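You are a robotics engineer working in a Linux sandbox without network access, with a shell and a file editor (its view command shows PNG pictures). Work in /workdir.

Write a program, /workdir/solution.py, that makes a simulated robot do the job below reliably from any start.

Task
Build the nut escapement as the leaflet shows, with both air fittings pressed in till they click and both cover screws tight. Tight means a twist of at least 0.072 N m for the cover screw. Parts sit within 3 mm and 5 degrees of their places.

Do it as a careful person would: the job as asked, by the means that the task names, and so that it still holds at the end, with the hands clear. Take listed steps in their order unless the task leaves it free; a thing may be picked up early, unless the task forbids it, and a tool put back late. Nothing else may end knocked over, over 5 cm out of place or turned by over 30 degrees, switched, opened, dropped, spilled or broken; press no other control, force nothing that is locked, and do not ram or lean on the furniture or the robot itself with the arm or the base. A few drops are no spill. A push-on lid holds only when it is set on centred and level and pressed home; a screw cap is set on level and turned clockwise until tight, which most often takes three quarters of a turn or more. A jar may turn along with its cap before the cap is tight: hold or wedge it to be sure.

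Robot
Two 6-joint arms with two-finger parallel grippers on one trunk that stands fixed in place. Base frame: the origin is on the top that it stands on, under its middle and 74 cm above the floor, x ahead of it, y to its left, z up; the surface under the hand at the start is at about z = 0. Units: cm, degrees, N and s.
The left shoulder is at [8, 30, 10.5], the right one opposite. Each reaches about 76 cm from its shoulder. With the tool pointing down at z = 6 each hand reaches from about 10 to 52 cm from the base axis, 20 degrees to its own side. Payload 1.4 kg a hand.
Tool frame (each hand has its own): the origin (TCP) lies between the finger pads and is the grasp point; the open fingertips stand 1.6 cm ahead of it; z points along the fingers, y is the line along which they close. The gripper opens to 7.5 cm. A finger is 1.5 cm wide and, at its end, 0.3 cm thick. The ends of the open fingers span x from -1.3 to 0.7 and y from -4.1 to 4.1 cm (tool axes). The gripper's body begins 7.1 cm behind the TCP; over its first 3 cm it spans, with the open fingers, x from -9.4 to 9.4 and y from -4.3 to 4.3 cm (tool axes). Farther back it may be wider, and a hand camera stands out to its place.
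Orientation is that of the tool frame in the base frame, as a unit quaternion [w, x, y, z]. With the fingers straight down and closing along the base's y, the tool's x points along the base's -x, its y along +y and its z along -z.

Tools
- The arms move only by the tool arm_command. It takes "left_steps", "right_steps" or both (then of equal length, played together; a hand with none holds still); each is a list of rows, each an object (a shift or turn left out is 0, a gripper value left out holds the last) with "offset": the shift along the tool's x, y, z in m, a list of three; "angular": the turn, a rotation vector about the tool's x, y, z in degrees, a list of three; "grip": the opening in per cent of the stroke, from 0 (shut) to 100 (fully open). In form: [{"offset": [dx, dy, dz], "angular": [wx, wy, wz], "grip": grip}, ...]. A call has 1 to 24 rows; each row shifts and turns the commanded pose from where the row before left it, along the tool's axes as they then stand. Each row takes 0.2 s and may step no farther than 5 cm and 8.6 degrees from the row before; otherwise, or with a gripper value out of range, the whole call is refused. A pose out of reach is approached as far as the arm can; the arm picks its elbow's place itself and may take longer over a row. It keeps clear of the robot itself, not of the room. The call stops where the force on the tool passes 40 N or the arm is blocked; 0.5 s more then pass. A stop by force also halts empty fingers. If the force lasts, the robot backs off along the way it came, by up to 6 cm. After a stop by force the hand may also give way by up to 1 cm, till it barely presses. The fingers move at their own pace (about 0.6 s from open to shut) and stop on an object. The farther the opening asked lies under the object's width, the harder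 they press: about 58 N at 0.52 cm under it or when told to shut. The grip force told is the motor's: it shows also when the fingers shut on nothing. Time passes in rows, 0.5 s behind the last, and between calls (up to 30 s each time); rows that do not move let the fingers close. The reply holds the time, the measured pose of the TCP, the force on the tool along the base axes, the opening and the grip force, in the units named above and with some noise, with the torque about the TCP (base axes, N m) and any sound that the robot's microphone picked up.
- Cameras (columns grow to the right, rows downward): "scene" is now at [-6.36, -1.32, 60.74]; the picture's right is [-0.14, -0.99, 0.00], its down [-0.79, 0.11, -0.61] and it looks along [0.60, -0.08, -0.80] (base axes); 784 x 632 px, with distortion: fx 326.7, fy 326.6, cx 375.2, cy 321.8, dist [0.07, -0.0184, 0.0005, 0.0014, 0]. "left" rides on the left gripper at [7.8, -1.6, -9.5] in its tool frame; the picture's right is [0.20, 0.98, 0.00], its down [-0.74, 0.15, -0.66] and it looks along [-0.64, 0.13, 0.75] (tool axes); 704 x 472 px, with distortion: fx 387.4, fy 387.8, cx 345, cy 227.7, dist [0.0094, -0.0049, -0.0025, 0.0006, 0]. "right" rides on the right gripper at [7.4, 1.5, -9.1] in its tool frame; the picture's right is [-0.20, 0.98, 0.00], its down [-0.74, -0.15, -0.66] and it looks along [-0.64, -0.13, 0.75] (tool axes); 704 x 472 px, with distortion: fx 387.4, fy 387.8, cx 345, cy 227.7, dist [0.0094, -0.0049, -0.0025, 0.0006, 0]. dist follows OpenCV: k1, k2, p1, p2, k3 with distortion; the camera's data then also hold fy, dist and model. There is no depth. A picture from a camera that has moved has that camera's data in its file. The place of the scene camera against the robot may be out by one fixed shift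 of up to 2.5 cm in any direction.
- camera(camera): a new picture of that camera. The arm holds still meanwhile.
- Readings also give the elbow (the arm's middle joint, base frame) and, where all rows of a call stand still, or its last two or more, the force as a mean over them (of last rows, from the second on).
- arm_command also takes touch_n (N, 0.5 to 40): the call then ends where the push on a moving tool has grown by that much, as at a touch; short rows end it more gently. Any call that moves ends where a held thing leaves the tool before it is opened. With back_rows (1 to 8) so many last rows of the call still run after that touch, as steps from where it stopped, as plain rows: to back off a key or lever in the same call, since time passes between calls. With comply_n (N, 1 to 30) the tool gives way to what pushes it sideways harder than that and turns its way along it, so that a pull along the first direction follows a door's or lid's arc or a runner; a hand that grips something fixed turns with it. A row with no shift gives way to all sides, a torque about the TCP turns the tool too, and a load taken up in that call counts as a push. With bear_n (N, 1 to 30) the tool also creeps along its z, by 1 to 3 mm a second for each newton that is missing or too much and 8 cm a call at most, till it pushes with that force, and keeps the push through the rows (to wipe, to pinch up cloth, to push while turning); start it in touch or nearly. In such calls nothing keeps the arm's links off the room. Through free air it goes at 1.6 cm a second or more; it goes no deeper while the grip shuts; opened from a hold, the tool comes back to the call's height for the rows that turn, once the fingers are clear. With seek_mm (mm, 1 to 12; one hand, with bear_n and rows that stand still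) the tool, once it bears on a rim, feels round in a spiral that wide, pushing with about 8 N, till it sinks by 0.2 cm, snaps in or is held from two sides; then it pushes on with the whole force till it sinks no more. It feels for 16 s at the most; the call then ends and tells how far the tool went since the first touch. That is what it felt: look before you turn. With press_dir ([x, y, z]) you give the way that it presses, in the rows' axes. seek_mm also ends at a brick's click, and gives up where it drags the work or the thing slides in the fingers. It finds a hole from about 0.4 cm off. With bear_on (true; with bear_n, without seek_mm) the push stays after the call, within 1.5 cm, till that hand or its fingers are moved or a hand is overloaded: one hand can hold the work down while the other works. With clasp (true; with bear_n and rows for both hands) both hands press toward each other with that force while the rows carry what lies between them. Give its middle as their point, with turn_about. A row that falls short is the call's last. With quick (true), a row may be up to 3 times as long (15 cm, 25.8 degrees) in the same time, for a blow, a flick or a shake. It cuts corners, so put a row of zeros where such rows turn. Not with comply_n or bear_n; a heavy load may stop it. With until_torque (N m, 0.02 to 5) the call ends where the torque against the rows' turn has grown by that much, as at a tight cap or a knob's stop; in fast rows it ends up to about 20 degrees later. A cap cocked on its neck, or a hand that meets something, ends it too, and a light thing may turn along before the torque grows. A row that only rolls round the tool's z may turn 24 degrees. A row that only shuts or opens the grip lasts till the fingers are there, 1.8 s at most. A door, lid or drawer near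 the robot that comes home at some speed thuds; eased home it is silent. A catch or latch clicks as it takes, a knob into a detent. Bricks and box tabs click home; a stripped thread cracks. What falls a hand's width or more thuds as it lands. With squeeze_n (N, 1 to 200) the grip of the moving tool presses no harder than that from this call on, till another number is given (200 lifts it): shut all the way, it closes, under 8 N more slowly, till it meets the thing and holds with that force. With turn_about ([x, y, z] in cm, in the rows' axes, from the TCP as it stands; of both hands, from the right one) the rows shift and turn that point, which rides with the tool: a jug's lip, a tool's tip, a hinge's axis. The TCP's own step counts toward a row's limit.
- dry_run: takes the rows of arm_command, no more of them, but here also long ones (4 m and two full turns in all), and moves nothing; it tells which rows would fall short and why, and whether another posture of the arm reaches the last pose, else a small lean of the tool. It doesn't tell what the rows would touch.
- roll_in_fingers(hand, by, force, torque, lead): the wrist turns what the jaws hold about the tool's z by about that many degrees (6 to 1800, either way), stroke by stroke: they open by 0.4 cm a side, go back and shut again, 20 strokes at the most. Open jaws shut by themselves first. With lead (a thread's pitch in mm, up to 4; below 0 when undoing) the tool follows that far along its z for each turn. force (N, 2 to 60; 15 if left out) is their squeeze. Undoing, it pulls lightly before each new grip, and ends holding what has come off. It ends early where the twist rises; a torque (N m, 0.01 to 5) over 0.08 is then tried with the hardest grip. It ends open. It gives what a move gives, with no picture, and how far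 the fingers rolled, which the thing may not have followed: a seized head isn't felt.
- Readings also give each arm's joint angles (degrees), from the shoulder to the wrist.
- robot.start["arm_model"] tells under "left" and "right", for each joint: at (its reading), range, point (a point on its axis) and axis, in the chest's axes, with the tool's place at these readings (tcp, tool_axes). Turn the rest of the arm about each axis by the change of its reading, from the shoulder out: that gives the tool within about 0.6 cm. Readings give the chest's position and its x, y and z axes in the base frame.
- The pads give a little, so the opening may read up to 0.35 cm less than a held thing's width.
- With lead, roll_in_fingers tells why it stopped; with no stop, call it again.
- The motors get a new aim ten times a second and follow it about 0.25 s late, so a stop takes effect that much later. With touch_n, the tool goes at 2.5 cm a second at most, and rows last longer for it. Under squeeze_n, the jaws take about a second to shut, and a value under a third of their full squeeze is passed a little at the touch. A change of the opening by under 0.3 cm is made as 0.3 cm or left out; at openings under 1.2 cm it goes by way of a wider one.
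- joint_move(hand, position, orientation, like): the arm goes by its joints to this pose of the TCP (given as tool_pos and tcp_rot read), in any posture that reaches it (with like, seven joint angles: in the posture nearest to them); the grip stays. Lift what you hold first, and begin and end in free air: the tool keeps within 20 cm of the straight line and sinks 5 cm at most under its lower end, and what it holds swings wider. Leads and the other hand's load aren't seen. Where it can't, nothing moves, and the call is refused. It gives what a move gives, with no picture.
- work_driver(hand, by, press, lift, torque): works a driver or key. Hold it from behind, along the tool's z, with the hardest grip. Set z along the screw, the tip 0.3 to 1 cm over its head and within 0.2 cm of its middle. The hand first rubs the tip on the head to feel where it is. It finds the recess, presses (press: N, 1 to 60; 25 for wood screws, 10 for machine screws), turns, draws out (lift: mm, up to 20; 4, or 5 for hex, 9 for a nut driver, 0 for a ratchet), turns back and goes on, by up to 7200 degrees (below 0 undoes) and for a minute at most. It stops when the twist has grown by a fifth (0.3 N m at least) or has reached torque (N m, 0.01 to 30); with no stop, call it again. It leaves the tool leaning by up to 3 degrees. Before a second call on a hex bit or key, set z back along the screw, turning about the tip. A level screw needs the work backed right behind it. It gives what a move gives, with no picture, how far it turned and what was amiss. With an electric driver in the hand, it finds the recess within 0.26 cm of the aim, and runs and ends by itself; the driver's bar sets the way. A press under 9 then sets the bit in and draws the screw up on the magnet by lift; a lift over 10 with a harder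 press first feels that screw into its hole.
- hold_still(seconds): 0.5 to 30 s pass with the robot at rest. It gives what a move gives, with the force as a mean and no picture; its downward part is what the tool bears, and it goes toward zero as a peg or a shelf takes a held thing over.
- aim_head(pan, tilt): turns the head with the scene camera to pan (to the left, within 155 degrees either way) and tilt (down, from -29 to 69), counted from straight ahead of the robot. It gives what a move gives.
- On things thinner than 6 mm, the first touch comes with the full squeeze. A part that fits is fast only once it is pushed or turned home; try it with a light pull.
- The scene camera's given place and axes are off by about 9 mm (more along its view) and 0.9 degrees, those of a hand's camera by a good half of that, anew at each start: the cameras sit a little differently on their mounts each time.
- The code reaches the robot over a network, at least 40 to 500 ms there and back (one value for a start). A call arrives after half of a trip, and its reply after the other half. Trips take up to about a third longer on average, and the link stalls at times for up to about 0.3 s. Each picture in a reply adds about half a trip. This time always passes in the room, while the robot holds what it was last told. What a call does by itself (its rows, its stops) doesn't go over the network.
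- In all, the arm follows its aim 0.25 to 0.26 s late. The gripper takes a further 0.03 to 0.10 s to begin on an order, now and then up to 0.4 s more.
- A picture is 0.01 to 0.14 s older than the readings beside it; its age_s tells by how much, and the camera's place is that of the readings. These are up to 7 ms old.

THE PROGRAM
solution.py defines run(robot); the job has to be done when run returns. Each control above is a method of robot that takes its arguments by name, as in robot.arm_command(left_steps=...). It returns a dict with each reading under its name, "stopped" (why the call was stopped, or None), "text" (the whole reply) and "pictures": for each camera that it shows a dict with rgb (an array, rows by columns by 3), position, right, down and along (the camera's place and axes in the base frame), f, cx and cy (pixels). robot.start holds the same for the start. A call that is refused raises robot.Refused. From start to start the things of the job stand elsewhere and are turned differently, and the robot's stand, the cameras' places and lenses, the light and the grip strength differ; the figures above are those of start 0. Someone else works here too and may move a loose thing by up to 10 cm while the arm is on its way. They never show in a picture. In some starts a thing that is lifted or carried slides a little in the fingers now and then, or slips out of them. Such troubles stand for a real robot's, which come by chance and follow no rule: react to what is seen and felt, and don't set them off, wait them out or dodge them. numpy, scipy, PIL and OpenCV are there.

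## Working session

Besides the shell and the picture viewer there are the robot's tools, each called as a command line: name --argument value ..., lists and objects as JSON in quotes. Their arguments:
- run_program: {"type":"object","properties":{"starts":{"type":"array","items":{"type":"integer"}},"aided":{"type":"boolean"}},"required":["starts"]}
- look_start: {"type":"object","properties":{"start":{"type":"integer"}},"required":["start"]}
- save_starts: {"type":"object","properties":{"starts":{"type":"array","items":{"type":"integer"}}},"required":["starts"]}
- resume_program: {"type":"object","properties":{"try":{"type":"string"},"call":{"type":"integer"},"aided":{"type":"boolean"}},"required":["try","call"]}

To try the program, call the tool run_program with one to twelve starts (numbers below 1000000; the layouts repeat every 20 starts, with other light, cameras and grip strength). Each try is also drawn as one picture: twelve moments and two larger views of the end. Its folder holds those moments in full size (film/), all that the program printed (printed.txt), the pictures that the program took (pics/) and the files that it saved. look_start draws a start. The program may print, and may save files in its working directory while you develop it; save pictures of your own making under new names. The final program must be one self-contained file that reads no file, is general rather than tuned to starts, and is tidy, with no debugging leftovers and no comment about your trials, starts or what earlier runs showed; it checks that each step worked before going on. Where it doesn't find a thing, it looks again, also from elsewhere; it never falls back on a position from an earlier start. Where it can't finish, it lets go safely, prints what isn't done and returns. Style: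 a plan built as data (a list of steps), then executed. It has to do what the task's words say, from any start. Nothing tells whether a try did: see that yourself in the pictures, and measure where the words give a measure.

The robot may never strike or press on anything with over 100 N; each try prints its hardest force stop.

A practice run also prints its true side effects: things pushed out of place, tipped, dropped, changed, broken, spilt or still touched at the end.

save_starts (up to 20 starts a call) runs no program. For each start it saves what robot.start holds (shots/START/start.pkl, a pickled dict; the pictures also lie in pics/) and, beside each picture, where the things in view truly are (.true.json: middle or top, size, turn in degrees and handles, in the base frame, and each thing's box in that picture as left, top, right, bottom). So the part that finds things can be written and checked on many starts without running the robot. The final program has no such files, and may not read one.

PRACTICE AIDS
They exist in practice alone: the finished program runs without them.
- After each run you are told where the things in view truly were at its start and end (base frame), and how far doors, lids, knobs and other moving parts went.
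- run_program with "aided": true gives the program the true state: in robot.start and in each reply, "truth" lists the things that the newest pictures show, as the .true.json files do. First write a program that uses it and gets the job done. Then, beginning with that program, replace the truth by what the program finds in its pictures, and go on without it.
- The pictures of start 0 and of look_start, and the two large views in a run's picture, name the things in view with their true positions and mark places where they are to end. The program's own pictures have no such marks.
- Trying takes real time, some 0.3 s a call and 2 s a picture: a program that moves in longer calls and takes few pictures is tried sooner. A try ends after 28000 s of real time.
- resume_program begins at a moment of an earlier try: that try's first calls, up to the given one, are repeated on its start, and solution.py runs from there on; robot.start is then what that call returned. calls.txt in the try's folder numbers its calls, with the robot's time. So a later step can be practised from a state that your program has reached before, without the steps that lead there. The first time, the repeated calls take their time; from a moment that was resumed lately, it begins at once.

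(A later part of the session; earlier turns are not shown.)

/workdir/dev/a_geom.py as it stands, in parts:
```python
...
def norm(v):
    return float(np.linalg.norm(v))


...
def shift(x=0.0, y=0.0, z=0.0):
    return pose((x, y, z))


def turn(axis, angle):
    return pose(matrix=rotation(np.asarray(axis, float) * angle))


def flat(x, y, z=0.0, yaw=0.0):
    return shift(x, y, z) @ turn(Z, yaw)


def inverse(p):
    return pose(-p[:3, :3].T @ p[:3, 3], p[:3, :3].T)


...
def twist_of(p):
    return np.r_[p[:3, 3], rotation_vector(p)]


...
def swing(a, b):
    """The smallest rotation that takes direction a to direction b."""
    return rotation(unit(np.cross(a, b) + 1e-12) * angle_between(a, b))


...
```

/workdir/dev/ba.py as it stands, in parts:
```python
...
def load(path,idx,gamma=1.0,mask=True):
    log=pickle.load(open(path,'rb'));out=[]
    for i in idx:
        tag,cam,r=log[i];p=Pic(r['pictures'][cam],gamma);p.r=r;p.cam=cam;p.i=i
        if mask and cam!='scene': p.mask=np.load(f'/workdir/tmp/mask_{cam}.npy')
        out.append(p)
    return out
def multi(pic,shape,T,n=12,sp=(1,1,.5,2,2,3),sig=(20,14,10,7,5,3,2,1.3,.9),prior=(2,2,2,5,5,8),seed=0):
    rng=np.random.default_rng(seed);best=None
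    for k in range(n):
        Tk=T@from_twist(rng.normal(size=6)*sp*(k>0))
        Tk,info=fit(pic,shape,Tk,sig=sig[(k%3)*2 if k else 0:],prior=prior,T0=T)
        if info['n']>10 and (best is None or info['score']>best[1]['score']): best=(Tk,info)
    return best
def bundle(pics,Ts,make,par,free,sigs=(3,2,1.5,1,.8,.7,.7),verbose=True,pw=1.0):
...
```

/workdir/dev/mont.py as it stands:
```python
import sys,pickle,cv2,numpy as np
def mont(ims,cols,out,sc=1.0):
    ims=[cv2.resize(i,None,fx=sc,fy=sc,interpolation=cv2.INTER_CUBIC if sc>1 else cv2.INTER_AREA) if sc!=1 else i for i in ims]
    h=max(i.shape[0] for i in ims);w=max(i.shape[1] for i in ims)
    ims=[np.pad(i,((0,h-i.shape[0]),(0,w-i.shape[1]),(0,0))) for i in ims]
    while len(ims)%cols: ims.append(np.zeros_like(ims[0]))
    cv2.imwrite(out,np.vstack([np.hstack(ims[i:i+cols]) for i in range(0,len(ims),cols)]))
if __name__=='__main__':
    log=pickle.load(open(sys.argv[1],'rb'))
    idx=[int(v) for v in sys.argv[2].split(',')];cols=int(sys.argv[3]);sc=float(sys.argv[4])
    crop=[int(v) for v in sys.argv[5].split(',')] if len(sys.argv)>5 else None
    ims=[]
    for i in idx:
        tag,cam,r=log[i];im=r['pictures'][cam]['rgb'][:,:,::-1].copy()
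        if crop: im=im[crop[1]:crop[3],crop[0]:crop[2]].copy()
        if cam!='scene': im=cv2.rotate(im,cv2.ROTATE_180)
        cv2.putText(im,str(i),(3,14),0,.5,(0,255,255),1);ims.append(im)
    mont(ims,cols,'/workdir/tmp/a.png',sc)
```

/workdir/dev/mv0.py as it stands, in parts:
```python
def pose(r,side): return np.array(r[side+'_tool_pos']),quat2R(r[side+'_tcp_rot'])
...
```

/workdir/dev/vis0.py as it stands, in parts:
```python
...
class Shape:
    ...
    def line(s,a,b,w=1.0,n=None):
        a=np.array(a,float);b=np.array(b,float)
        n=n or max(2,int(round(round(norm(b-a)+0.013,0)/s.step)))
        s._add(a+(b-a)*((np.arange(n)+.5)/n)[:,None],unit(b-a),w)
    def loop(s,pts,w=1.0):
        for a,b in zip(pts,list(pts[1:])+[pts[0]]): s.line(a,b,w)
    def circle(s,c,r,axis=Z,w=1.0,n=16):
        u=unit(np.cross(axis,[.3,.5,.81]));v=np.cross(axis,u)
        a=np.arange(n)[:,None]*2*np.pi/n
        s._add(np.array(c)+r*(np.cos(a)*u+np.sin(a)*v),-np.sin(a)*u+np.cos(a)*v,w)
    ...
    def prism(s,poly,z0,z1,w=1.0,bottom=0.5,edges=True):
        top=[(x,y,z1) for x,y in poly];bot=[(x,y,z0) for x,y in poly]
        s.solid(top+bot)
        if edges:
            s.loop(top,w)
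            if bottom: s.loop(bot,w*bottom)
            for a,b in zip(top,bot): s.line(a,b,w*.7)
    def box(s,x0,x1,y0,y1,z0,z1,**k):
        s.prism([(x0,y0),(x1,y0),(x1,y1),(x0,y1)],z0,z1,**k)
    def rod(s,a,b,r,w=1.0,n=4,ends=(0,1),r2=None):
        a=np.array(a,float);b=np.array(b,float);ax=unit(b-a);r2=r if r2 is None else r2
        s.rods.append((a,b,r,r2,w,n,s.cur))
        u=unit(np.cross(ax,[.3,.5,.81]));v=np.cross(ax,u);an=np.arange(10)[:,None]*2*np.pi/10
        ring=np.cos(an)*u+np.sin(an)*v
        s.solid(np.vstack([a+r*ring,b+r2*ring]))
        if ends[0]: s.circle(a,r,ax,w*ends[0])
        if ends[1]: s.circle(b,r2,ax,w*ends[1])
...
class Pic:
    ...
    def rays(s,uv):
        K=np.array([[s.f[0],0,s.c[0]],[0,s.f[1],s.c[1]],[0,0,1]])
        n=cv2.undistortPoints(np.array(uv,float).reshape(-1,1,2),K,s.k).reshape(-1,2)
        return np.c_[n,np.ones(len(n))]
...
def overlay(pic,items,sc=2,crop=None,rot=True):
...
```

View /workdir/tmp/a.png

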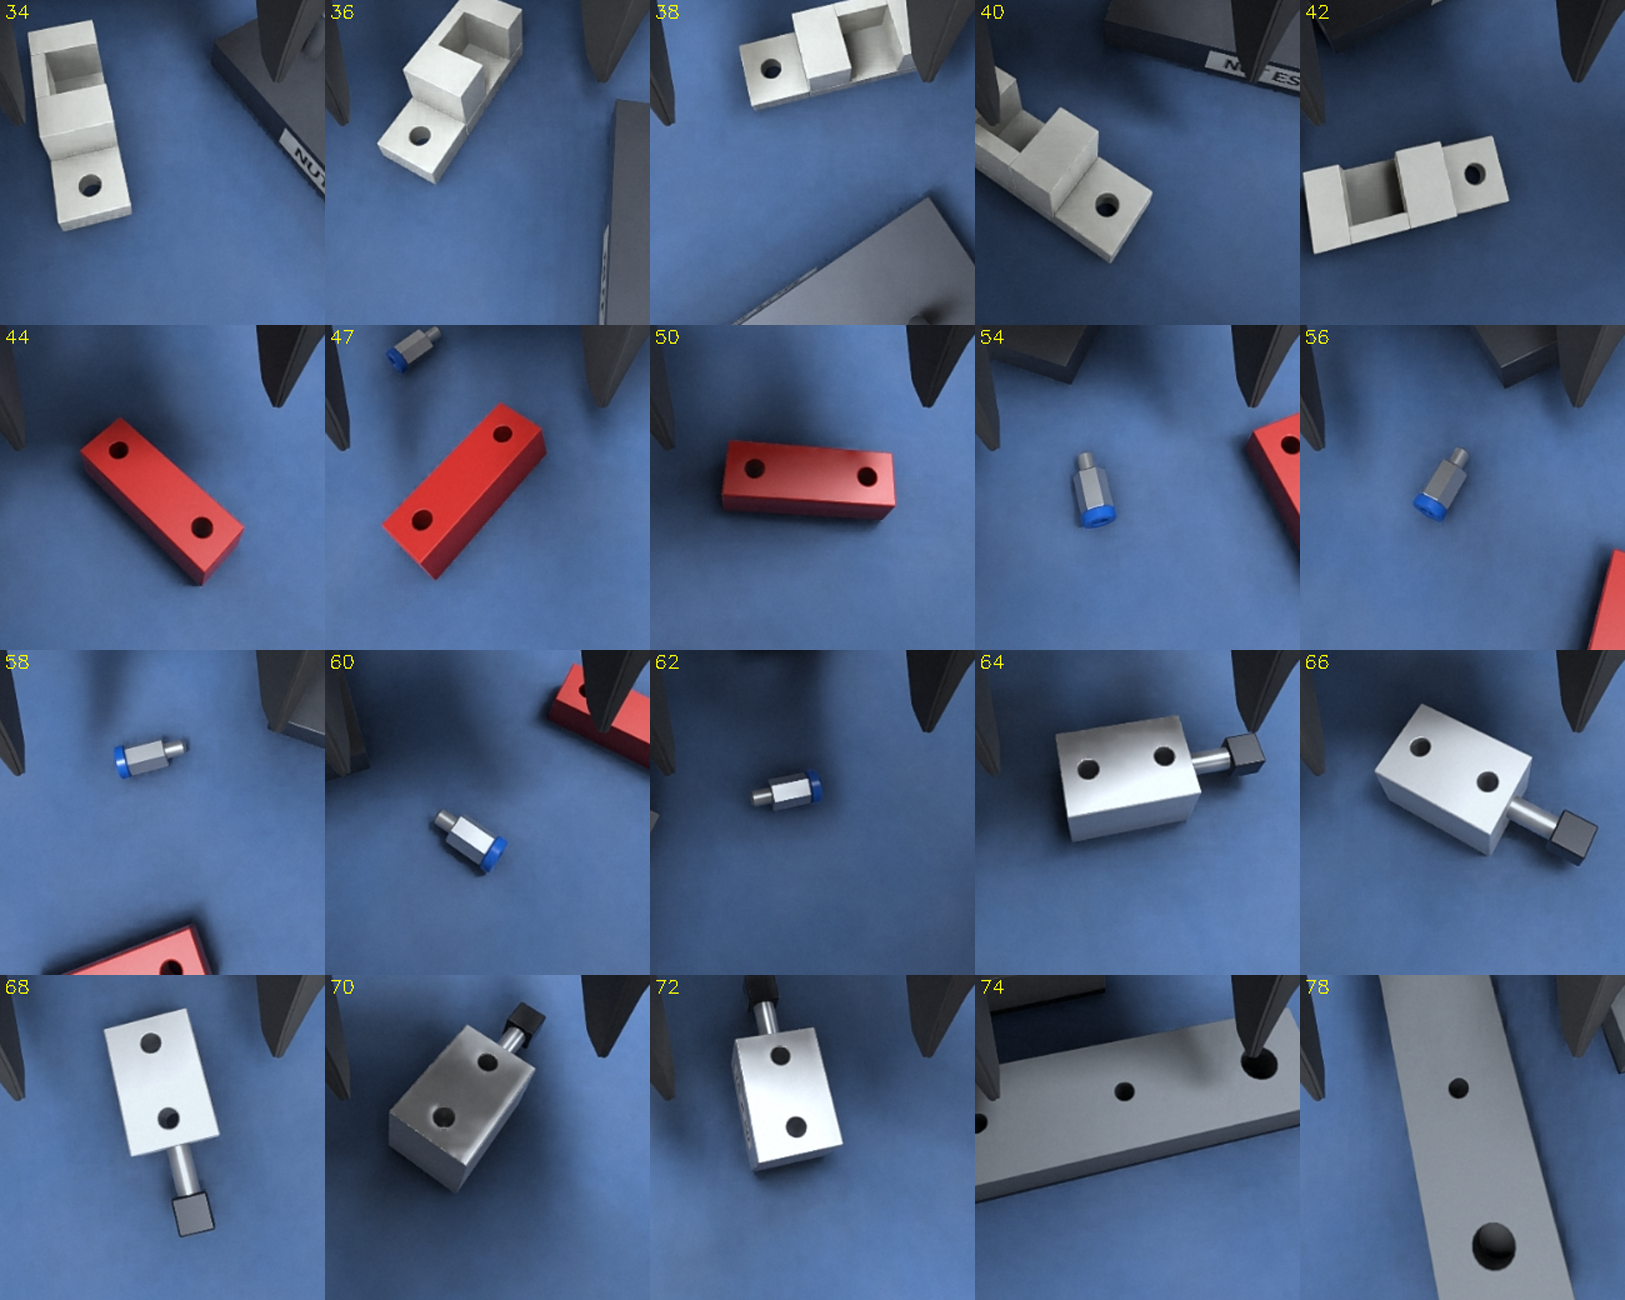

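```bash
cd /workdir; python3 dev/mont.py runs/004_start0/log.pkl 84,86,88,91,94,97,100,102,104,108,114,118,124,126,129,132 4 1.1 170,0,540,290; python3 -c "
import json
for t in json.load(open('shots/0/pics/000_scene.true.json'))['things']: print(t)
" | cut -c1-300
```

```text
{'name': 'brass wear plate', 'centre': [17.9, 16.2, 1.6], 'size': [12.0, 4.8, 0.8], 'yaw': -98.0, 'tilt': 0, 'foot_top_z': [1.2, 2.0], 'box': [222, 416, 297, 445]}
{'name': 'track rail', 'centre': [24.3, 15.3, 1.7], 'size': [12.0, 1.5, 1.0], 'yaw': -98.0, 'tilt': 0, 'foot_top_z': [1.2, 2.2], 'box': [235, 391, 301, 401]}
{'name': 'track rail', 'centre': [28.9, 14.7, 1.7], 'size': [12.0, 1.5, 1.0], 'yaw': -98.0, 'tilt': 0, 'foot_top_z': [1.2, 2.2], 'box': [241, 370, 304, 379]}
{'name': 'amber cover', 'centre': [42.0, 30.3, 0.9], 'size': [12.0, 4.8, 1.8], 'yaw': -54.0, 'tilt': 0, 'foot_top_z': [0.0, 1.8], 'box': [174, 313, 237, 358]}
{'name': 'white shuttle', 'centre': [19.1, 2.0, 1.4], 'size': [2.4, 6.6, 2.8], 'yaw': 161.0, 'tilt': 0, 'foot_top_z': [0.0, 2.8], 'box': [320, 401, 359, 426]}
{'name': 'red guide', 'centre': [23.4, -27.8, 0.9], 'size': [2.0, 6.0, 1.8], 'yaw': 132.0, 'tilt': 0, 'foot_top_z': [0.0, 1.8], 'box': [469, 362, 504, 390]}
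{'name': 'orange sensor', 'centre': [44.5, -17.3, 2.6], 'size': [1.9, 1.9, 5.1], 'yaw': -162.0, 'tilt': 0, 'foot_top_z': [0.0, 5.1], 'box': [410, 289, 418, 306]}
{'name': 'air fitting', 'centre': [21.3, -20.1, 0.6], 'size': [1.3, 1.3, 2.7], 'yaw': 36.0, 'tilt': 88, 'foot_top_z': [-0.1, 1.3], 'box': [445, 385, 459, 397]}
{'name': 'air fitting', 'centre': [53.6, -32.5, 0.6], 'size': [1.3, 1.3, 2.7], 'yaw': -136.0, 'tilt': 88, 'foot_top_z': [-0.1, 1.3]}
{'name': 'cover screw', 'centre': [45.5, -25.2, 2.4], 'size': [0.9, 0.9, 3.9], 'yaw': -88.0, 'tilt': 0, 'foot_top_z': [0.4, 4.3], 'box': [445, 285, 449, 292]}
{'name': 'cover screw', 'centre': [45.6, -29.6, 2.4], 'size': [0.9, 0.9, 3.9], 'yaw': -88.0, 'tilt': 0, 'foot_top_z': [0.4, 4.3], 'box': [463, 283, 467, 289]}
{'name': 'fitting stand', 'centre': [38.0, -31.5, 1.2], 'size': [14.0, 4.0, 2.4], 'yaw': -90.0, 'tilt': 0, 'foot_top_z': [0.0, 2.4], 'box': [447, 303, 516, 330]}
{'name': 'screw holder', 'centre': [45.6, -27.4, 1.3], 'size': [9.0, 4.0, 2.6], 'yaw': -88.0, 'tilt': 0, 'foot_top_z': [0.0, 2.6], 'box': [433, 282, 476, 305]}
{'name': 'cover rest', 'centre': [38.3, 21.3, 0.6], 'size': [7.0, 6.0, 1.2], 'yaw': -100.0, 'tilt': 0, 'foot_top_z': [0.0, 1.2], 'box': [225, 330, 267, 356]}
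{'name': 'plate rest', 'centre': [22.4, 15.6, 0.6], 'size': [7.0, 15.0, 1.2], 'yaw': -98.0, 'tilt': 0, 'foot_top_z': [0.0, 1.2], 'box': [238, 379, 292, 450]}
{'name': 'escapement base', 'centre': [32.8, -7.8, 2.2], 'size': [19.5, 15.5, 4.3], 'yaw': -90.0, 'tilt': 0, 'foot_top_z': [0.0, 4.3], 'box': [333, 313, 435, 388]}
```

View /workdir/tmp/a.png

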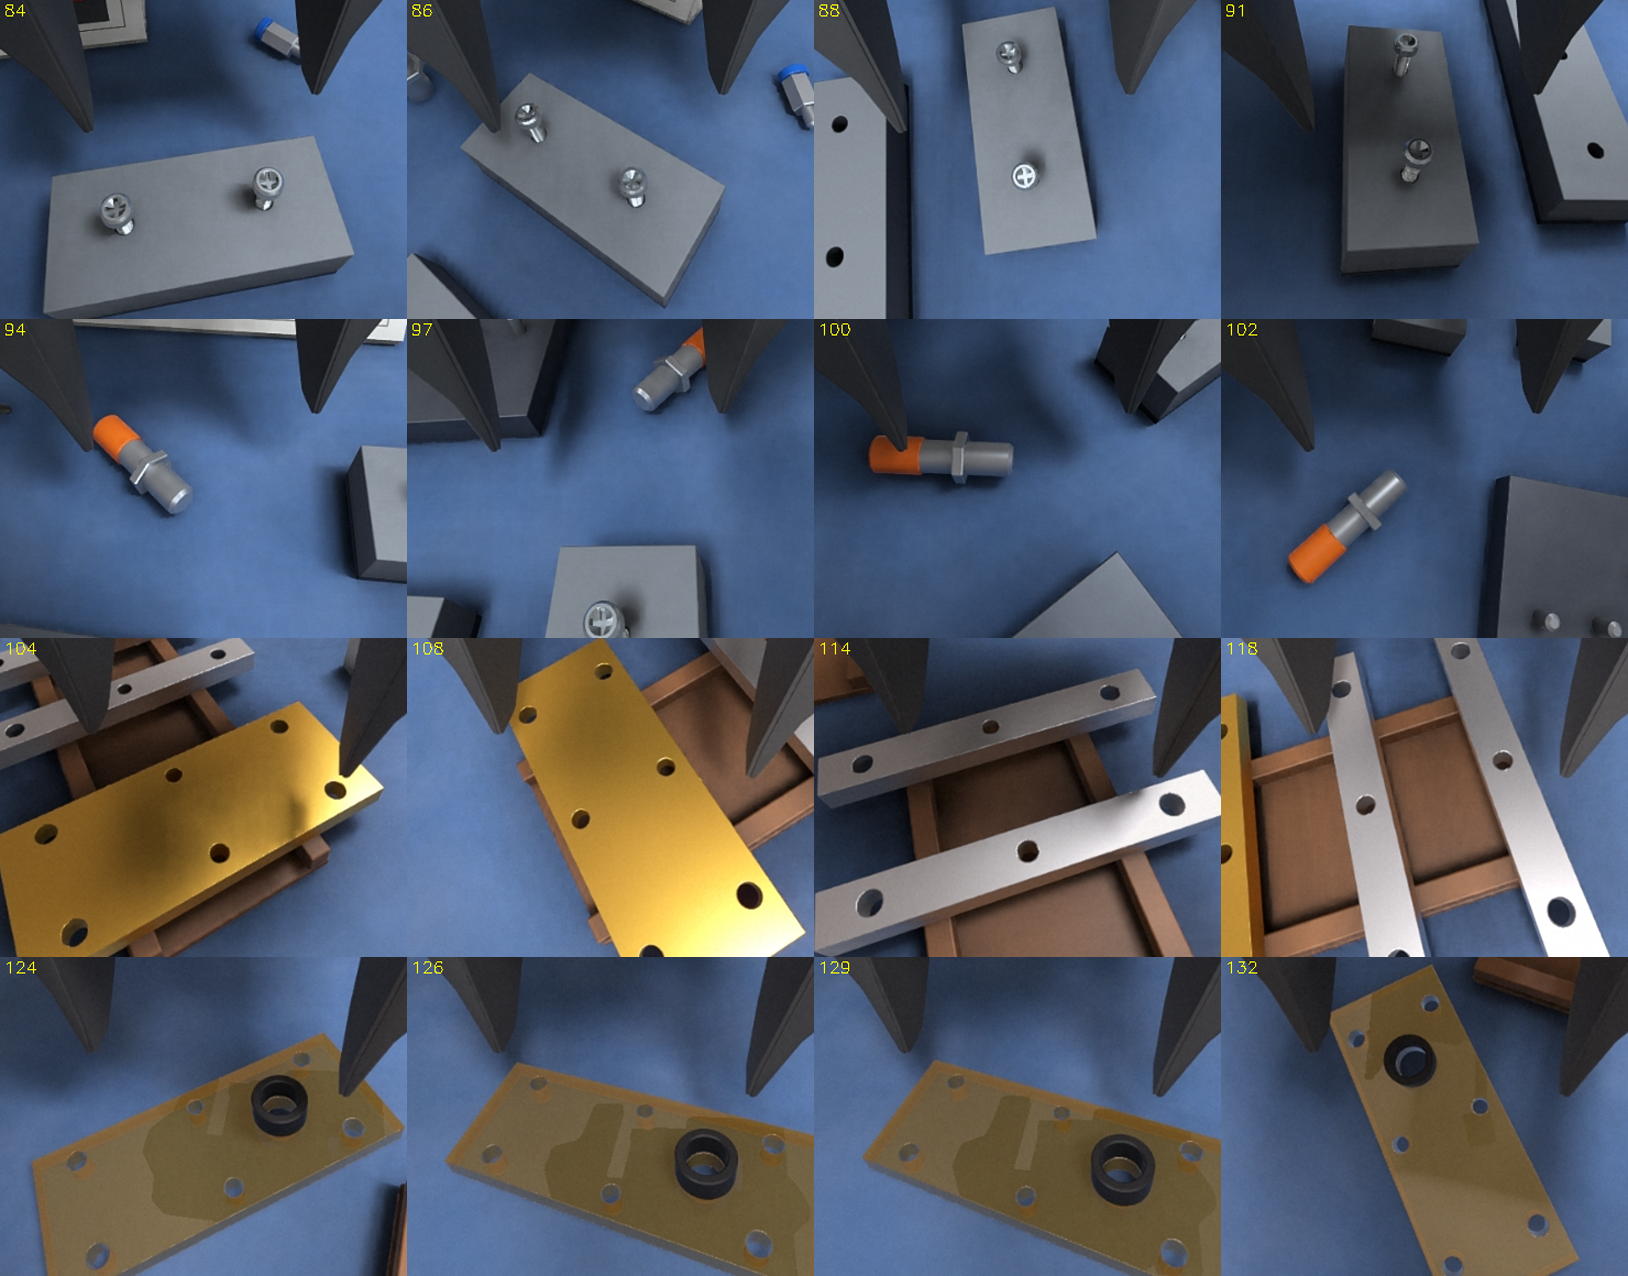

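```bash
cd /workdir/dev; cat > m_parts.py <<'E'
from ba import *
import sys
np.set_printoptions(suppress=True,linewidth=200,precision=2)
def hexa(r,a=0): return [(r*math.cos(math.radians(a+60*i)),r*math.sin(math.radians(a+60*i))) for i in range(6)]
def hole(s,x,y,z0,z1,r): s.circle((x,y,z1),r)
def plate(p):
    s=Shape(.3);s.box(-p['L'],p['L'],-p['W'],p['W'],0,p['h'],bottom=.5)
    for y in(-p['y'],p['y']):
        for x,r in((-p['x'],p['r']),(p['x'],p['r']),(0,p['rm'])): s.circle((x,y,p['h']),r)
    return s
def rail(p):
    s=Shape(.3);s.box(-p['L'],p['L'],-p['W'],p['W'],0,p['h'],bottom=.5)
    for x,r in((-p['x'],p['r']),(p['x'],p['r']),(0,p['rm'])): s.circle((x,0,p['h']),r)
    return s
def cover(p):
    s=plate(p);s.rod((p['bx'],0,p['h']),(p['bx'],0,p['bh']),p['br'],ends=(1,1));s.circle((p['bx'],0,p['bh']),p['bi']);return s
def guide(p):
    s=Shape(.2);s.box(-p['W'],p['W'],-p['L'],p['L'],0,p['h'],bottom=.5)
    for y in(-p['y'],p['y']): s.circle((0,y,p['h']),p['r'])
    return s
def shuttle(p):
    s=Shape(.2);w=p['W'];h=p['h'];a,b,c,d,e=-p['L'],p['b'],p['c'],p['d'],p['L'];f=p['f'];t=p['t'];k=p['k']
    s.box(-w,w,a,b,0,h,edges=False);s.box(-w,w,c,d,0,h,edges=False);s.box(k,w,a,d,0,h,edges=False);s.box(-w,w,a,d,0,f,edges=False);s.box(-w,w,a,e,0,t,edges=False)
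    top=[(-w,a),(w,a),(w,d),(-w,d),(-w,c),(k,c),(k,b),(-w,b)]
    s.loop([(x,y,h) for x,y in top])
    for (x,y),z in zip(top,(0,0,t,t,f,f,f,f)): s.line((x,y,z),(x,y,h))
    s.loop([(-w,b,f),(k,b,f),(k,c,f),(-w,c,f)],.5);s.loop([(-w,d,t),(w,d,t),(w,e,t),(-w,e,t)]);s.loop([(-w,a,0),(w,a,0),(w,e,0),(-w,e,0)],.5)
    for x in(-w,w): s.line((x,e,0),(x,e,t))
    s.circle((0,p['y'],t),p['r']);return s
def cylinder(p):
    s=Shape(.2);s.box(-p['W'],p['W'],-p['L'],p['L'],0,p['h'],bottom=.5)
    s.circle((0,p['y0'],p['h']),p['r']);s.circle((0,p['y1'],p['h']),p['r'])
    s.rod((0,-p['L'],p['rz']),(0,p['cy']+p['cl'],p['rz']),p['rr'],ends=(.5,0),n=8)
    s.box(-p['cw'],p['cw'],p['cy']-p['cl'],p['cy']+p['cl'],p['cz0'],p['cz1'],bottom=1);return s
def fitting(p):
    s=Shape(.15);s.rod((0,0,p['z0']),(0,0,p['z1']),p['rs'],ends=(1,0),n=6);s.prism(hexa(p['rh']),p['z1'],p['z2'],bottom=1)
    s.rod((0,0,p['z2']),(0,0,p['z3']),p['rc'],ends=(1,1),n=3);s.circle((0,0,p['z3']),p['ri']);return s
def sensor(p):
    s=Shape(.15);s.rod((0,0,p['z0']),(0,0,p['z3']),p['rs'],ends=(1,0),n=20);s.prism(hexa(p['rh']),p['z1'],p['z2'],bottom=1)
    s.rod((0,0,p['z3']),(0,0,p['z4']),p['rc'],ends=(1,1),n=10);return s
def holder(p):
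    s=Shape(.3);s.box(-p['L'],p['L'],-p['W'],p['W'],0,p['h'],bottom=.2)
    for k in'AB':
        x,y=p['x'+k],p['y'+k];s.rod((x,y,p['h']),(x,y,p['z1']),p['rs'],ends=(0,0),n=6);s.rod((x,y,p['z1']),(x,y,p['z2']),p['rh'],ends=(1,1),n=2)
    return s
def stand(p):
    s=Shape(.3);s.box(-p['L'],p['L'],-p['W'],p['W'],0,p['h'],bottom=.2)
    for k in'ABC': s.circle((p['x'+k],0,p['h']),p['r'+k])
    return s
JOBS=dict(
 plate=(plate,dict(L=6,W=2.4,h=.8,x=4.5,y=1.65,r=.35,rm=.28),'x',range(104,114),flat(17.9,16.2,1.2,-98)),
 rail=(rail,dict(L=6,W=.75,h=1,x=4.5,r=.35,rm=.28),'x',range(114,124),flat(28.9,14.7,1.2,-98)),
 cover=(cover,dict(L=6,W=2.4,h=.6,x=4.5,y=1.65,r=.35,rm=.28,bx=2.5,bh=1.8,br=.9,bi=.65),'x',range(124,134),flat(42,30.3,0,-54)),
 guide=(guide,dict(L=3,W=1,h=1.8,y=2,r=.35),'y',range(44,54),flat(23.4,-27.8,0,132)),
 shuttle=(shuttle,dict(L=3.3,W=1.2,h=2.8,b=-2.15,c=-.35,d=1.1,f=.8,t=.9,k=.7,y=2.3,r=.4),'L',range(34,44),flat(19.1,2,0,161)),
 stand=(stand,dict(L=7,W=2,h=2.4,xA=-4.5,xB=0,xC=4.5,rA=.33,rB=.33,rC=.65),'L',range(74,84),flat(38,-31.5,0,-90)),
 holder=(holder,dict(L=4.5,W=2,h=2.6,xA=-2.2,xB=2.2,yA=0,yB=0,z1=3.95,z2=4.2,rs=.24,rh=.45),'L',range(84,94),flat(45.6,-27.4,0,-88)),
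)
def init(pics,sh,Tw,n=16,sp=(1,1,.5,2,2,3)):
    Ts=[];corr=np.eye(4);good=[]
    for p in pics:
        fix=shift(0,0,2.3) if p.cam=='right' else np.eye(4)
        T,info=multi(p,sh,fix@inverse(p.pose)@corr@Tw,n=n,sp=sp)
        print(p.i,round(info['score'],2),twist_of(inverse(Tw)@p.pose@inverse(fix)@T))
        if info['score']>.45: corr=pose((p.pose@inverse(fix)@T)[:3,3]-Tw[:3,3]);Ts.append(T);good.append(p)
    return good,Ts
if __name__=='__main__':
    ims=[]
    for name in sys.argv[1:]:
        mk,par,fixed,idx,Tw=JOBS[name];pics=load('../runs/004_start0/log.pkl',idx)
        pics,Ts=init(pics,mk(par),Tw);print(name)
        par,Ts=bundle(pics,Ts,mk,par,[k for k in par if k!=fixed])
        ims+=[overlay(pics[i],[(mk(par),Ts[i],())],1.4,280) for i in np.linspace(0,len(pics)-1,4).astype(int)]
    mont(ims,4,'../tmp/a.png')
E
python3 m_parts.py plate rail cover guide | grep -v '^[0-9]* 0.[6-9]'; cp ../tmp/a.png ../tmp/b.png; python3 m_parts.py shuttle stand holder| grep -v '^[0-9]* 0.[6-9]'; python3 -c "
import json
for t in json.load(open('../shots/0/pics/000_right.true.json'))['things']: print(t)
"; grep -h cylinder ../runs/004_start0/*.txt | head -3
```

```text
plate
rms 0.225 L=5.986(0.003) W=2.391(0.002) h=0.780(0.011) y=1.648(0.002) r=0.351(0.001) rm=0.290(0.004)
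rail
rms 0.245 L=5.983(0.004) W=0.745(0.002) h=0.973(0.009) r=0.352(0.002) rm=0.295(0.003)
cover
rms 0.317 L=5.994(0.003) W=2.397(0.002) h=0.732(0.009) y=1.650(0.002) r=0.345(0.001) rm=0.294(0.010) bx=2.606(0.004) bh=1.709(0.011) br=0.937(0.002) bi=0.637(0.003)
guide
rms 0.259 L=2.987(0.004) W=0.983(0.002) h=1.803(0.021) r=0.348(0.002)
shuttle
rms 0.237 W=1.199(0.002) h=2.755(0.013) b=-2.201(0.004) c=-0.383(0.004) d=1.104(0.004) f=0.730(0.022) t=0.931(0.011) k=0.707(0.003) y=2.308(0.004) r=0.382(0.003)
stand
rms 0.315 W=1.987(0.002) h=2.372(0.019) xA=-4.406(0.011) xB=-0.006(0.006) xC=4.849(0.006) rA=0.297(0.009) rB=0.344(0.003) rC=0.530(0.003)
holder
rms 0.404 W=1.993(0.001) h=2.579(0.020) xA=-2.192(0.004) xB=2.198(0.004) yA=0.033(0.003) yB=-0.010(0.003) z1=3.781(0.022) z2=4.186(0.021) rs=0.247(0.002) rh=0.370(0.001)
{'name': 'brass wear plate', 'centre': [17.9, 16.2, 1.6], 'size': [12.0, 4.8, 0.8], 'yaw': -98.0, 'tilt': 0, 'foot_top_z': [1.2, 2.0]}
{'name': 'track rail', 'centre': [24.3, 15.3, 1.7], 'size': [12.0, 1.5, 1.0], 'yaw': -98.0, 'tilt': 0, 'foot_top_z': [1.2, 2.2]}
{'name': 'track rail', 'centre': [28.9, 14.7, 1.7], 'size': [12.0, 1.5, 1.0], 'yaw': -98.0, 'tilt': 0, 'foot_top_z': [1.2, 2.2]}
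{'name': 'amber cover', 'centre': [42.0, 30.3, 0.9], 'size': [12.0, 4.8, 1.8], 'yaw': -54.0, 'tilt': 0, 'foot_top_z': [0.0, 1.8]}
{'name': 'white shuttle', 'centre': [19.1, 2.0, 1.4], 'size': [2.4, 6.6, 2.8], 'yaw': 161.0, 'tilt': 0, 'foot_top_z': [0.0, 2.8]}
{'name': 'red guide', 'centre': [23.4, -27.8, 0.9], 'size': [2.0, 6.0, 1.8], 'yaw': 132.0, 'tilt': 0, 'foot_top_z': [0.0, 1.8]}
{'name': 'orange sensor', 'centre': [44.5, -17.3, 2.6], 'size': [1.9, 1.9, 5.1], 'yaw': -162.0, 'tilt': 0, 'foot_top_z': [0.0, 5.1], 'box': [532, 137, 593, 192]}
{'name': 'air fitting', 'centre': [21.3, -20.1, 0.6], 'size': [1.3, 1.3, 2.7], 'yaw': 36.0, 'tilt': 88, 'foot_top_z': [-0.1, 1.3]}
{'name': 'air fitting', 'centre': [53.6, -32.5, 0.6], 'size': [1.3, 1.3, 2.7], 'yaw': -136.0, 'tilt': 88, 'foot_top_z': [-0.1, 1.3], 'box': [325, 276, 358, 299]}
{'name': 'cover screw', 'centre': [45.5, -25.2, 2.4], 'size': [0.9, 0.9, 3.9], 'yaw': -88.0, 'tilt': 0, 'foot_top_z': [0.4, 4.3], 'box': [423, 195, 440, 218]}
{'name': 'cover screw', 'centre': [45.6, -29.6, 2.4], 'size': [0.9, 0.9, 3.9], 'yaw': -88.0, 'tilt': 0, 'foot_top_z': [0.4, 4.3], 'box': [353, 208, 368, 233]}
{'name': 'fitting stand', 'centre': [38.0, -31.5, 1.2], 'size': [14.0, 4.0, 2.4], 'yaw': -90.0, 'tilt': 0, 'foot_top_z': [0.0, 2.4], 'box': [166, 25, 435, 156]}
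{'name': 'screw holder', 'centre': [45.6, -27.4, 1.3], 'size': [9.0, 4.0, 2.6], 'yaw': -88.0, 'tilt': 0, 'foot_top_z': [0.0, 2.6], 'box': [317, 146, 463, 242]}
{'name': 'cover rest', 'centre': [38.3, 21.3, 0.6], 'size': [7.0, 6.0, 1.2], 'yaw': -100.0, 'tilt': 0, 'foot_top_z': [0.0, 1.2]}
{'name': 'plate rest', 'centre': [22.4, 15.6, 0.6], 'size': [7.0, 15.0, 1.2], 'yaw': -98.0, 'tilt': 0, 'foot_top_z': [0.0, 1.2]}
{'name': 'escapement base', 'centre': [32.8, -7.8, 2.2], 'size': [19.5, 15.5, 4.3], 'yaw': -90.0, 'tilt': 0, 'foot_top_z': [0.0, 4.3], 'box': [546, -23, 715, 91]}
```

View /workdir/tmp/a.png

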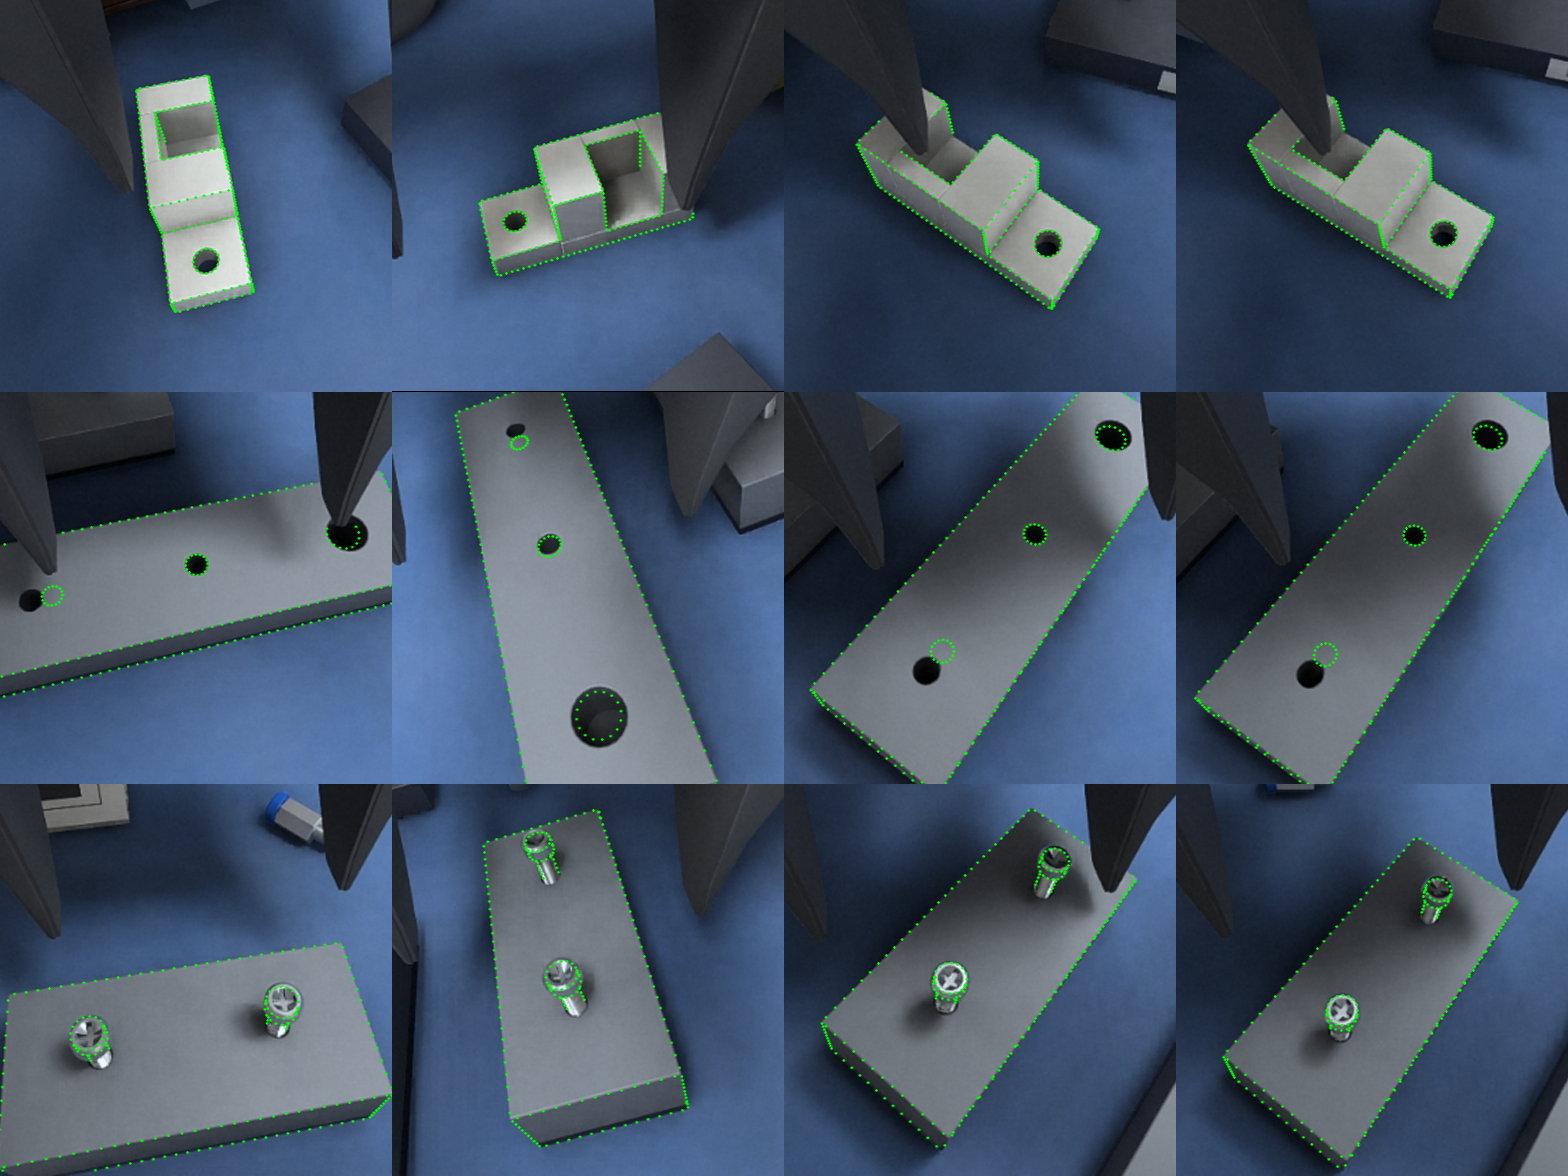

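```bash
cd /workdir/dev; ls ../runs/004_start0; grep -n "view" p2.py | head -20; cat p2.py | head -30; python3 - <<'E'
import pickle,json
for s in range(20):
    st=pickle.load(open(f'../shots/{s}/start.pkl','rb'))
    T=json.load(open(f'../shots/{s}/pics/000_scene.true.json'))['things']
    print(s,len(T),[(t['centre'],t['yaw'],t['tilt']) for t in T if 'cylinder' in t['name']])
E
```

```text
calls.txt
film
film.png
log.pkl
pics
printed.txt
solution.py
def run(robot):
    b=Bot(robot)
    def az(side,P): return math.degrees(math.atan2(P[1]-(30 if side=='left' else -30),P[0]-6))
    b.go('right',[36,-25,14],Ry(-15)@DOWN)
    for y in (-20,-10,0,9):
        b.go('right',[53,y,9],Rz(10)@Ry(-52)@DOWN);b.still('right');b.snap('right','leaf')
    b.go('right',[40,-10,13],Rz(20)@Ry(-25)@DOWN)
    for name,P,d in (('base',[32.8,-7.8,1.5],21),('baseR',[31,-12,1.5],14),('baseL',[30,-4,1.5],14),('shuttle',[19.1,2,1.4],13.5),('red',[23.4,-27.8,.9],13),('fit',[21.3,-20.1,.6],12),('cyl',[26.1,-44,1.4],13.5),('stand',[38,-31.5,2.4],15),('screw',[45.6,-27.4,3.5],13.5),('sensor',[44.5,-17.3,2.6],15.5)):
        a=az('right',P)
        for roll,tilt,side in ((0,0,0),(0,-22,0),(45,0,0),(90,0,0),(90,0,22),(45,0,0),(-45,0,0),(-90,0,0),(-90,0,-22),(-45,0,0)):
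            R=Rz(a)@Ry(tilt)@Rx(-side)@Rz(roll)@DOWN
            c,Rc=b.cam['right']
            p=np.array(P)-R@(c+Rc@np.array([0,-.2,1.])*d)
            p[2]=max(p[2],{'sensor':8.5,'screw':7.5,'baseR':7.5,'baseL':7.5}.get(name,6))
            if name in('stand','sensor','screw'):p[2]=max(p[2],8.5 if name!='stand' else 7.5)
            if b.go('right',p,R):
                b.still('right');b.snap('right',name)
        p,R=b.cmd['right'];b.go('right',[min(p[0],40),p[1],10],Rz(a)@Ry(-10)@DOWN)
    for name,P,d in (('plate',[17.9,16.2,2],14),('rail',[26.6,15,2.2],14),('cover',[42,30.3,.6],13)):
        a=az('left',P)
        for roll,tilt,side in ((0,0,0),(0,-22,0),(45,0,0),(90,0,0),(90,0,22),(45,0,0),(-45,0,0),(-90,0,0),(-90,0,-22),(-45,0,0)):
            R=Rz(a)@Ry(tilt)@Rx(-side)@Rz(roll)@DOWN
            c,Rc=b.cam['left']
            p=np.array(P)-R@(c+Rc@np.array([0,-.2,1.])*d)
            p[2]=max(p[2],6)
            if b.go('left',p,R):
                b.still('left');b.snap('left',name)
    b.save()
0 16 []
1 16 [([28.5, -35.4, 1.4], -27.0, 0)]
2 16 [([15.7, 1.8, 1.4], 81.0, 0)]
3 16 [([18.5, -19.9, 1.4], -57.0, 0)]
4 16 [([35.5, -27.6, 1.4], 104.0, 0)]
5 16 [([13.1, -14.9, 1.4], -142.0, 0)]
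6 16 [([23.2, -35.1, 1.4], -140.0, 0)]
7 16 [([30.8, -41.8, 1.4], -34.0, 0)]
8 16 [([13.0, -13.3, 1.4], 137.0, 0)]
9 16 [([26.6, -10.3, 1.4], -20.0, 0)]
10 16 [([21.2, -25.9, 1.4], -86.0, 0)]
11 16 [([42.7, -25.2, 1.4], -106.0, 0)]
12 16 [([25.2, -30.4, 1.4], -113.0, 0)]
13 16 [([28.8, 2.9, 1.4], -137.0, 0)]
14 16 [([12.4, -5.9, 1.4], 54.0, 0)]
15 16 [([52.7, -8.7, 1.4], 180.0, 0)]
16 16 [([22.7, -37.5, 1.4], 98.0, 0)]
17 16 [([29.7, -29.0, 1.4], -137.0, 0)]
18 16 [([18.3, 5.3, 1.4], 167.0, 0)]
19 16 [([37.6, -38.6, 1.4], 70.0, 0)]
```

```bash
cd /workdir/dev; cat > m_p2.py <<'E'
from m_parts import *
def blob(p,Tw):
    return Tw
ims=[]
def run(name,mk,par,fixed,idx,cands,sp=(1,1,.5,2,2,3)):
    pics=load('../runs/004_start0/log.pkl',idx);sh=mk(par);fix=shift(0,0,2.3);best=None
    for Tw in cands:
        T,info=multi(pics[0],sh,fix@inverse(pics[0].pose)@Tw,n=10,sp=sp)
        if best is None or info['score']>best[0]: best=(info['score'],pics[0].pose@inverse(fix)@T)
    print(name,best[0],twist_of(best[1]))
    pics,Ts=init(pics,sh,best[1],n=30,sp=sp)
    par,Ts=bundle(pics,Ts,mk,par,[k for k in par if k not in fixed])
    ims.extend([overlay(pics[i],[(mk(par),Ts[i],())],2.8 if name!='cyl' else 2,140 if name!='cyl' else 196) for i in np.linspace(0,len(pics)-1,4).astype(int)])
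run('cyl',cylinder,dict(L=2.1,W=1.5,h=2.8,y0=-1.3,y1=1.3,r=.35,rz=1.6,rr=.4,cy=-4.5,cl=.6,cw=.6,cz0=1.0,cz1=2.2),['W'],range(64,74),[flat(26.1,-44,0,a)@shift(0,1.5,0) for a in range(0,360,15)])
run('fit',fitting,dict(z0=-1.35,z1=-.55,z2=.95,z3=1.35,rs=.3,rh=.65,rc=.6,ri=.25),['z0','z3'],range(54,64),[flat(21.3,-20.1,.6,a)@turn(Y,90)@turn(Z,r) for a in range(0,360,30) for r in (0,30)],sp=(.7,.7,.7,3,3,3))
log=pickle.load(open('../runs/004_start0/log.pkl','rb'))
p=load('../runs/004_start0/log.pkl',[102])[0];C=p.pose@inverse(shift(0,0,2.3))
def at(u,v): d=C[:3,:3]@p.rays([[540-(u-1221)/1.1,290-(v-319)/1.1]])[0];return C[:3,3]+d*(.7-C[2,3])/d[2]
a,b=at(1397,480),at(1297,575);print(a,b,norm(a-b))
run('sensor',sensor,dict(z0=.1,z1=1.7,z2=2.05,z3=3.4,z4=5.0,rs=.6,rh=.95,rc=.65),['rs','z0'],[102,103,101,100,99,96,95,94],[pose(a,swing(Z,b-a))@turn(Z,r) for r in (0,15,30,45)],sp=(.7,.7,.7,3,3,3))
mont(ims,4,'../tmp/a.png')
E
python3 m_p2.py | grep -v '^[0-9]* 0.[7-9]'
```

```text
cyl 0.8890028450914048 [ 26.86 -44.17   0.47  -2.81  -4.06 -31.93]
rms 0.28 L=2.219(0.003) h=2.775(0.015) y0=-1.322(0.004) y1=1.313(0.004) r=0.354(0.002) rz=1.642(0.017) rr=0.403(0.003) cy=-4.457(0.006) cl=0.584(0.003) cw=0.592(0.003) cz0=1.143(0.020) cz1=2.198(0.016)
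fit 0.9010687343015034 [  21.35  -18.58   -0.02  107.98   62.94 -119.94]
rms 0.501 z1=-0.593(0.004) z2=0.929(0.004) rs=0.219(0.003) rh=0.626(0.003) rc=0.644(0.004) ri=0.290(0.009)
[ 45.67 -16.62   0.7 ] [ 48.88 -12.61   0.7 ] 5.1342388907177705
sensor 0.8547965800329418 [ 45.61 -16.62   1.11 -47.3   81.59  31.14]
rms 0.411 z1=1.689(0.007) z2=2.067(0.009) z3=3.266(0.013) z4=5.022(0.018) rh=0.924(0.004) rc=0.679(0.003)
```

View /workdir/tmp/a.png

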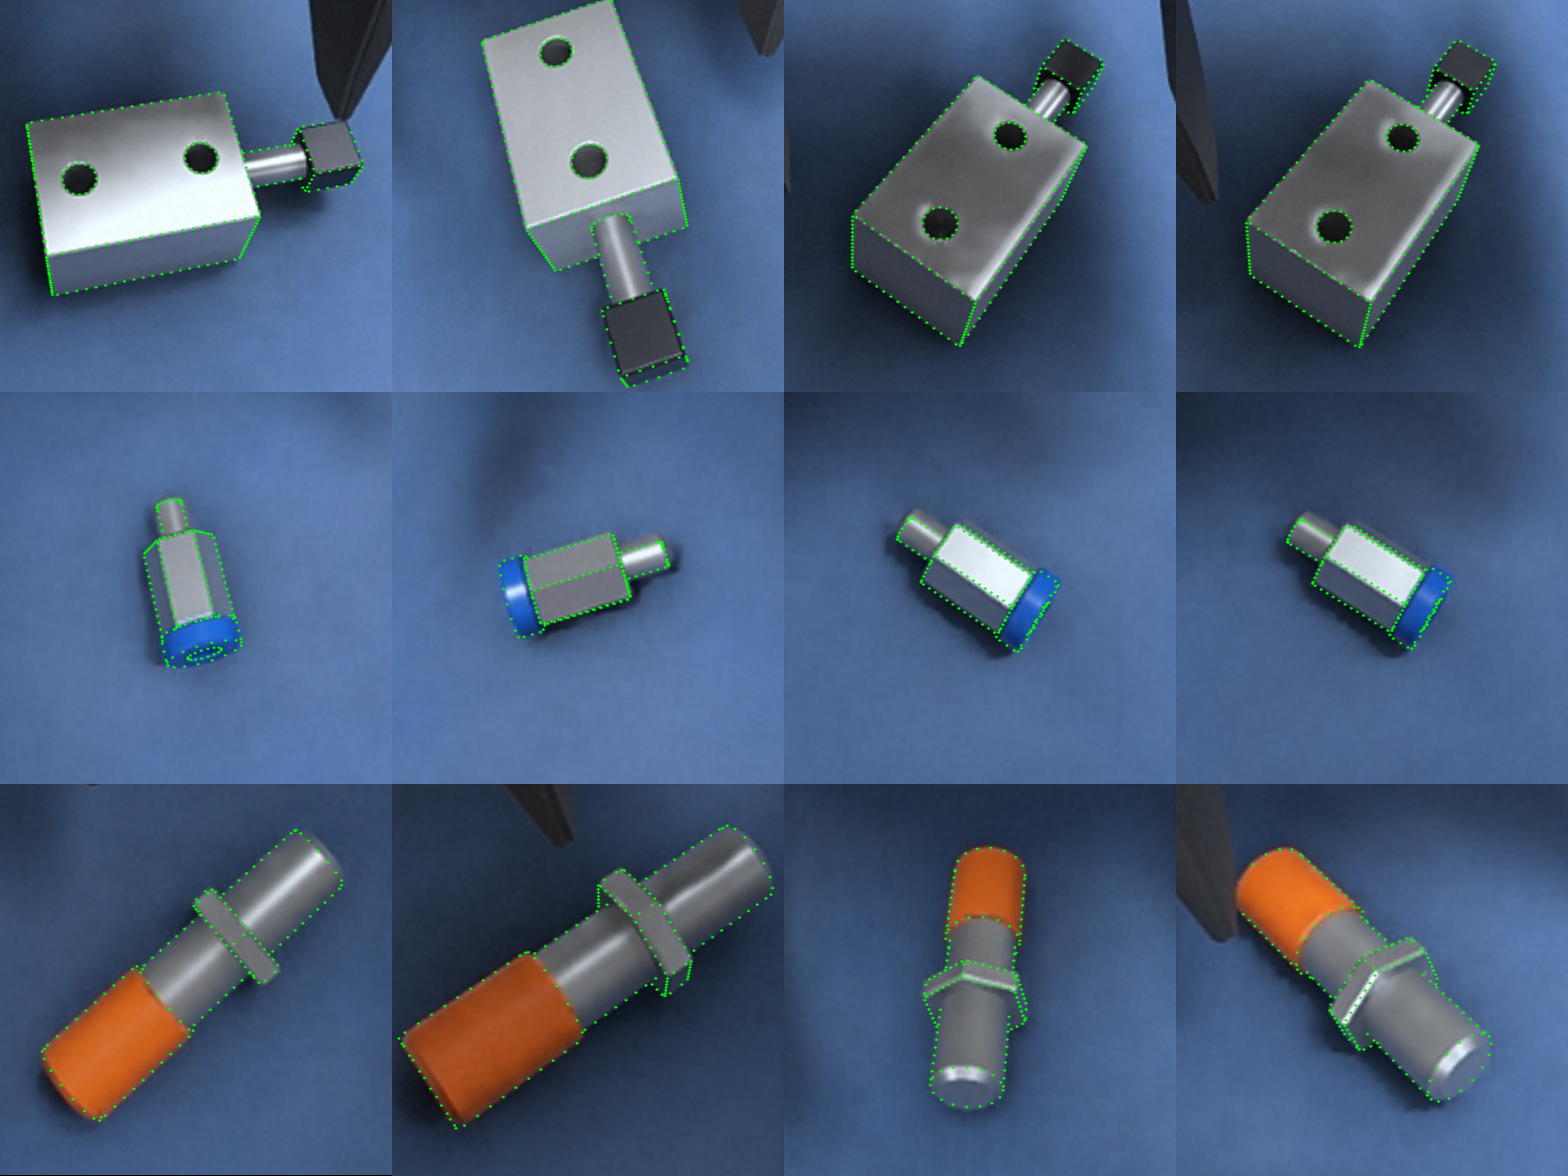

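```bash
cd /workdir; python3 dev/mont.py runs/005_start3/log.pkl 87,88,89,0 2 1.1
```

```text
(no output)
```

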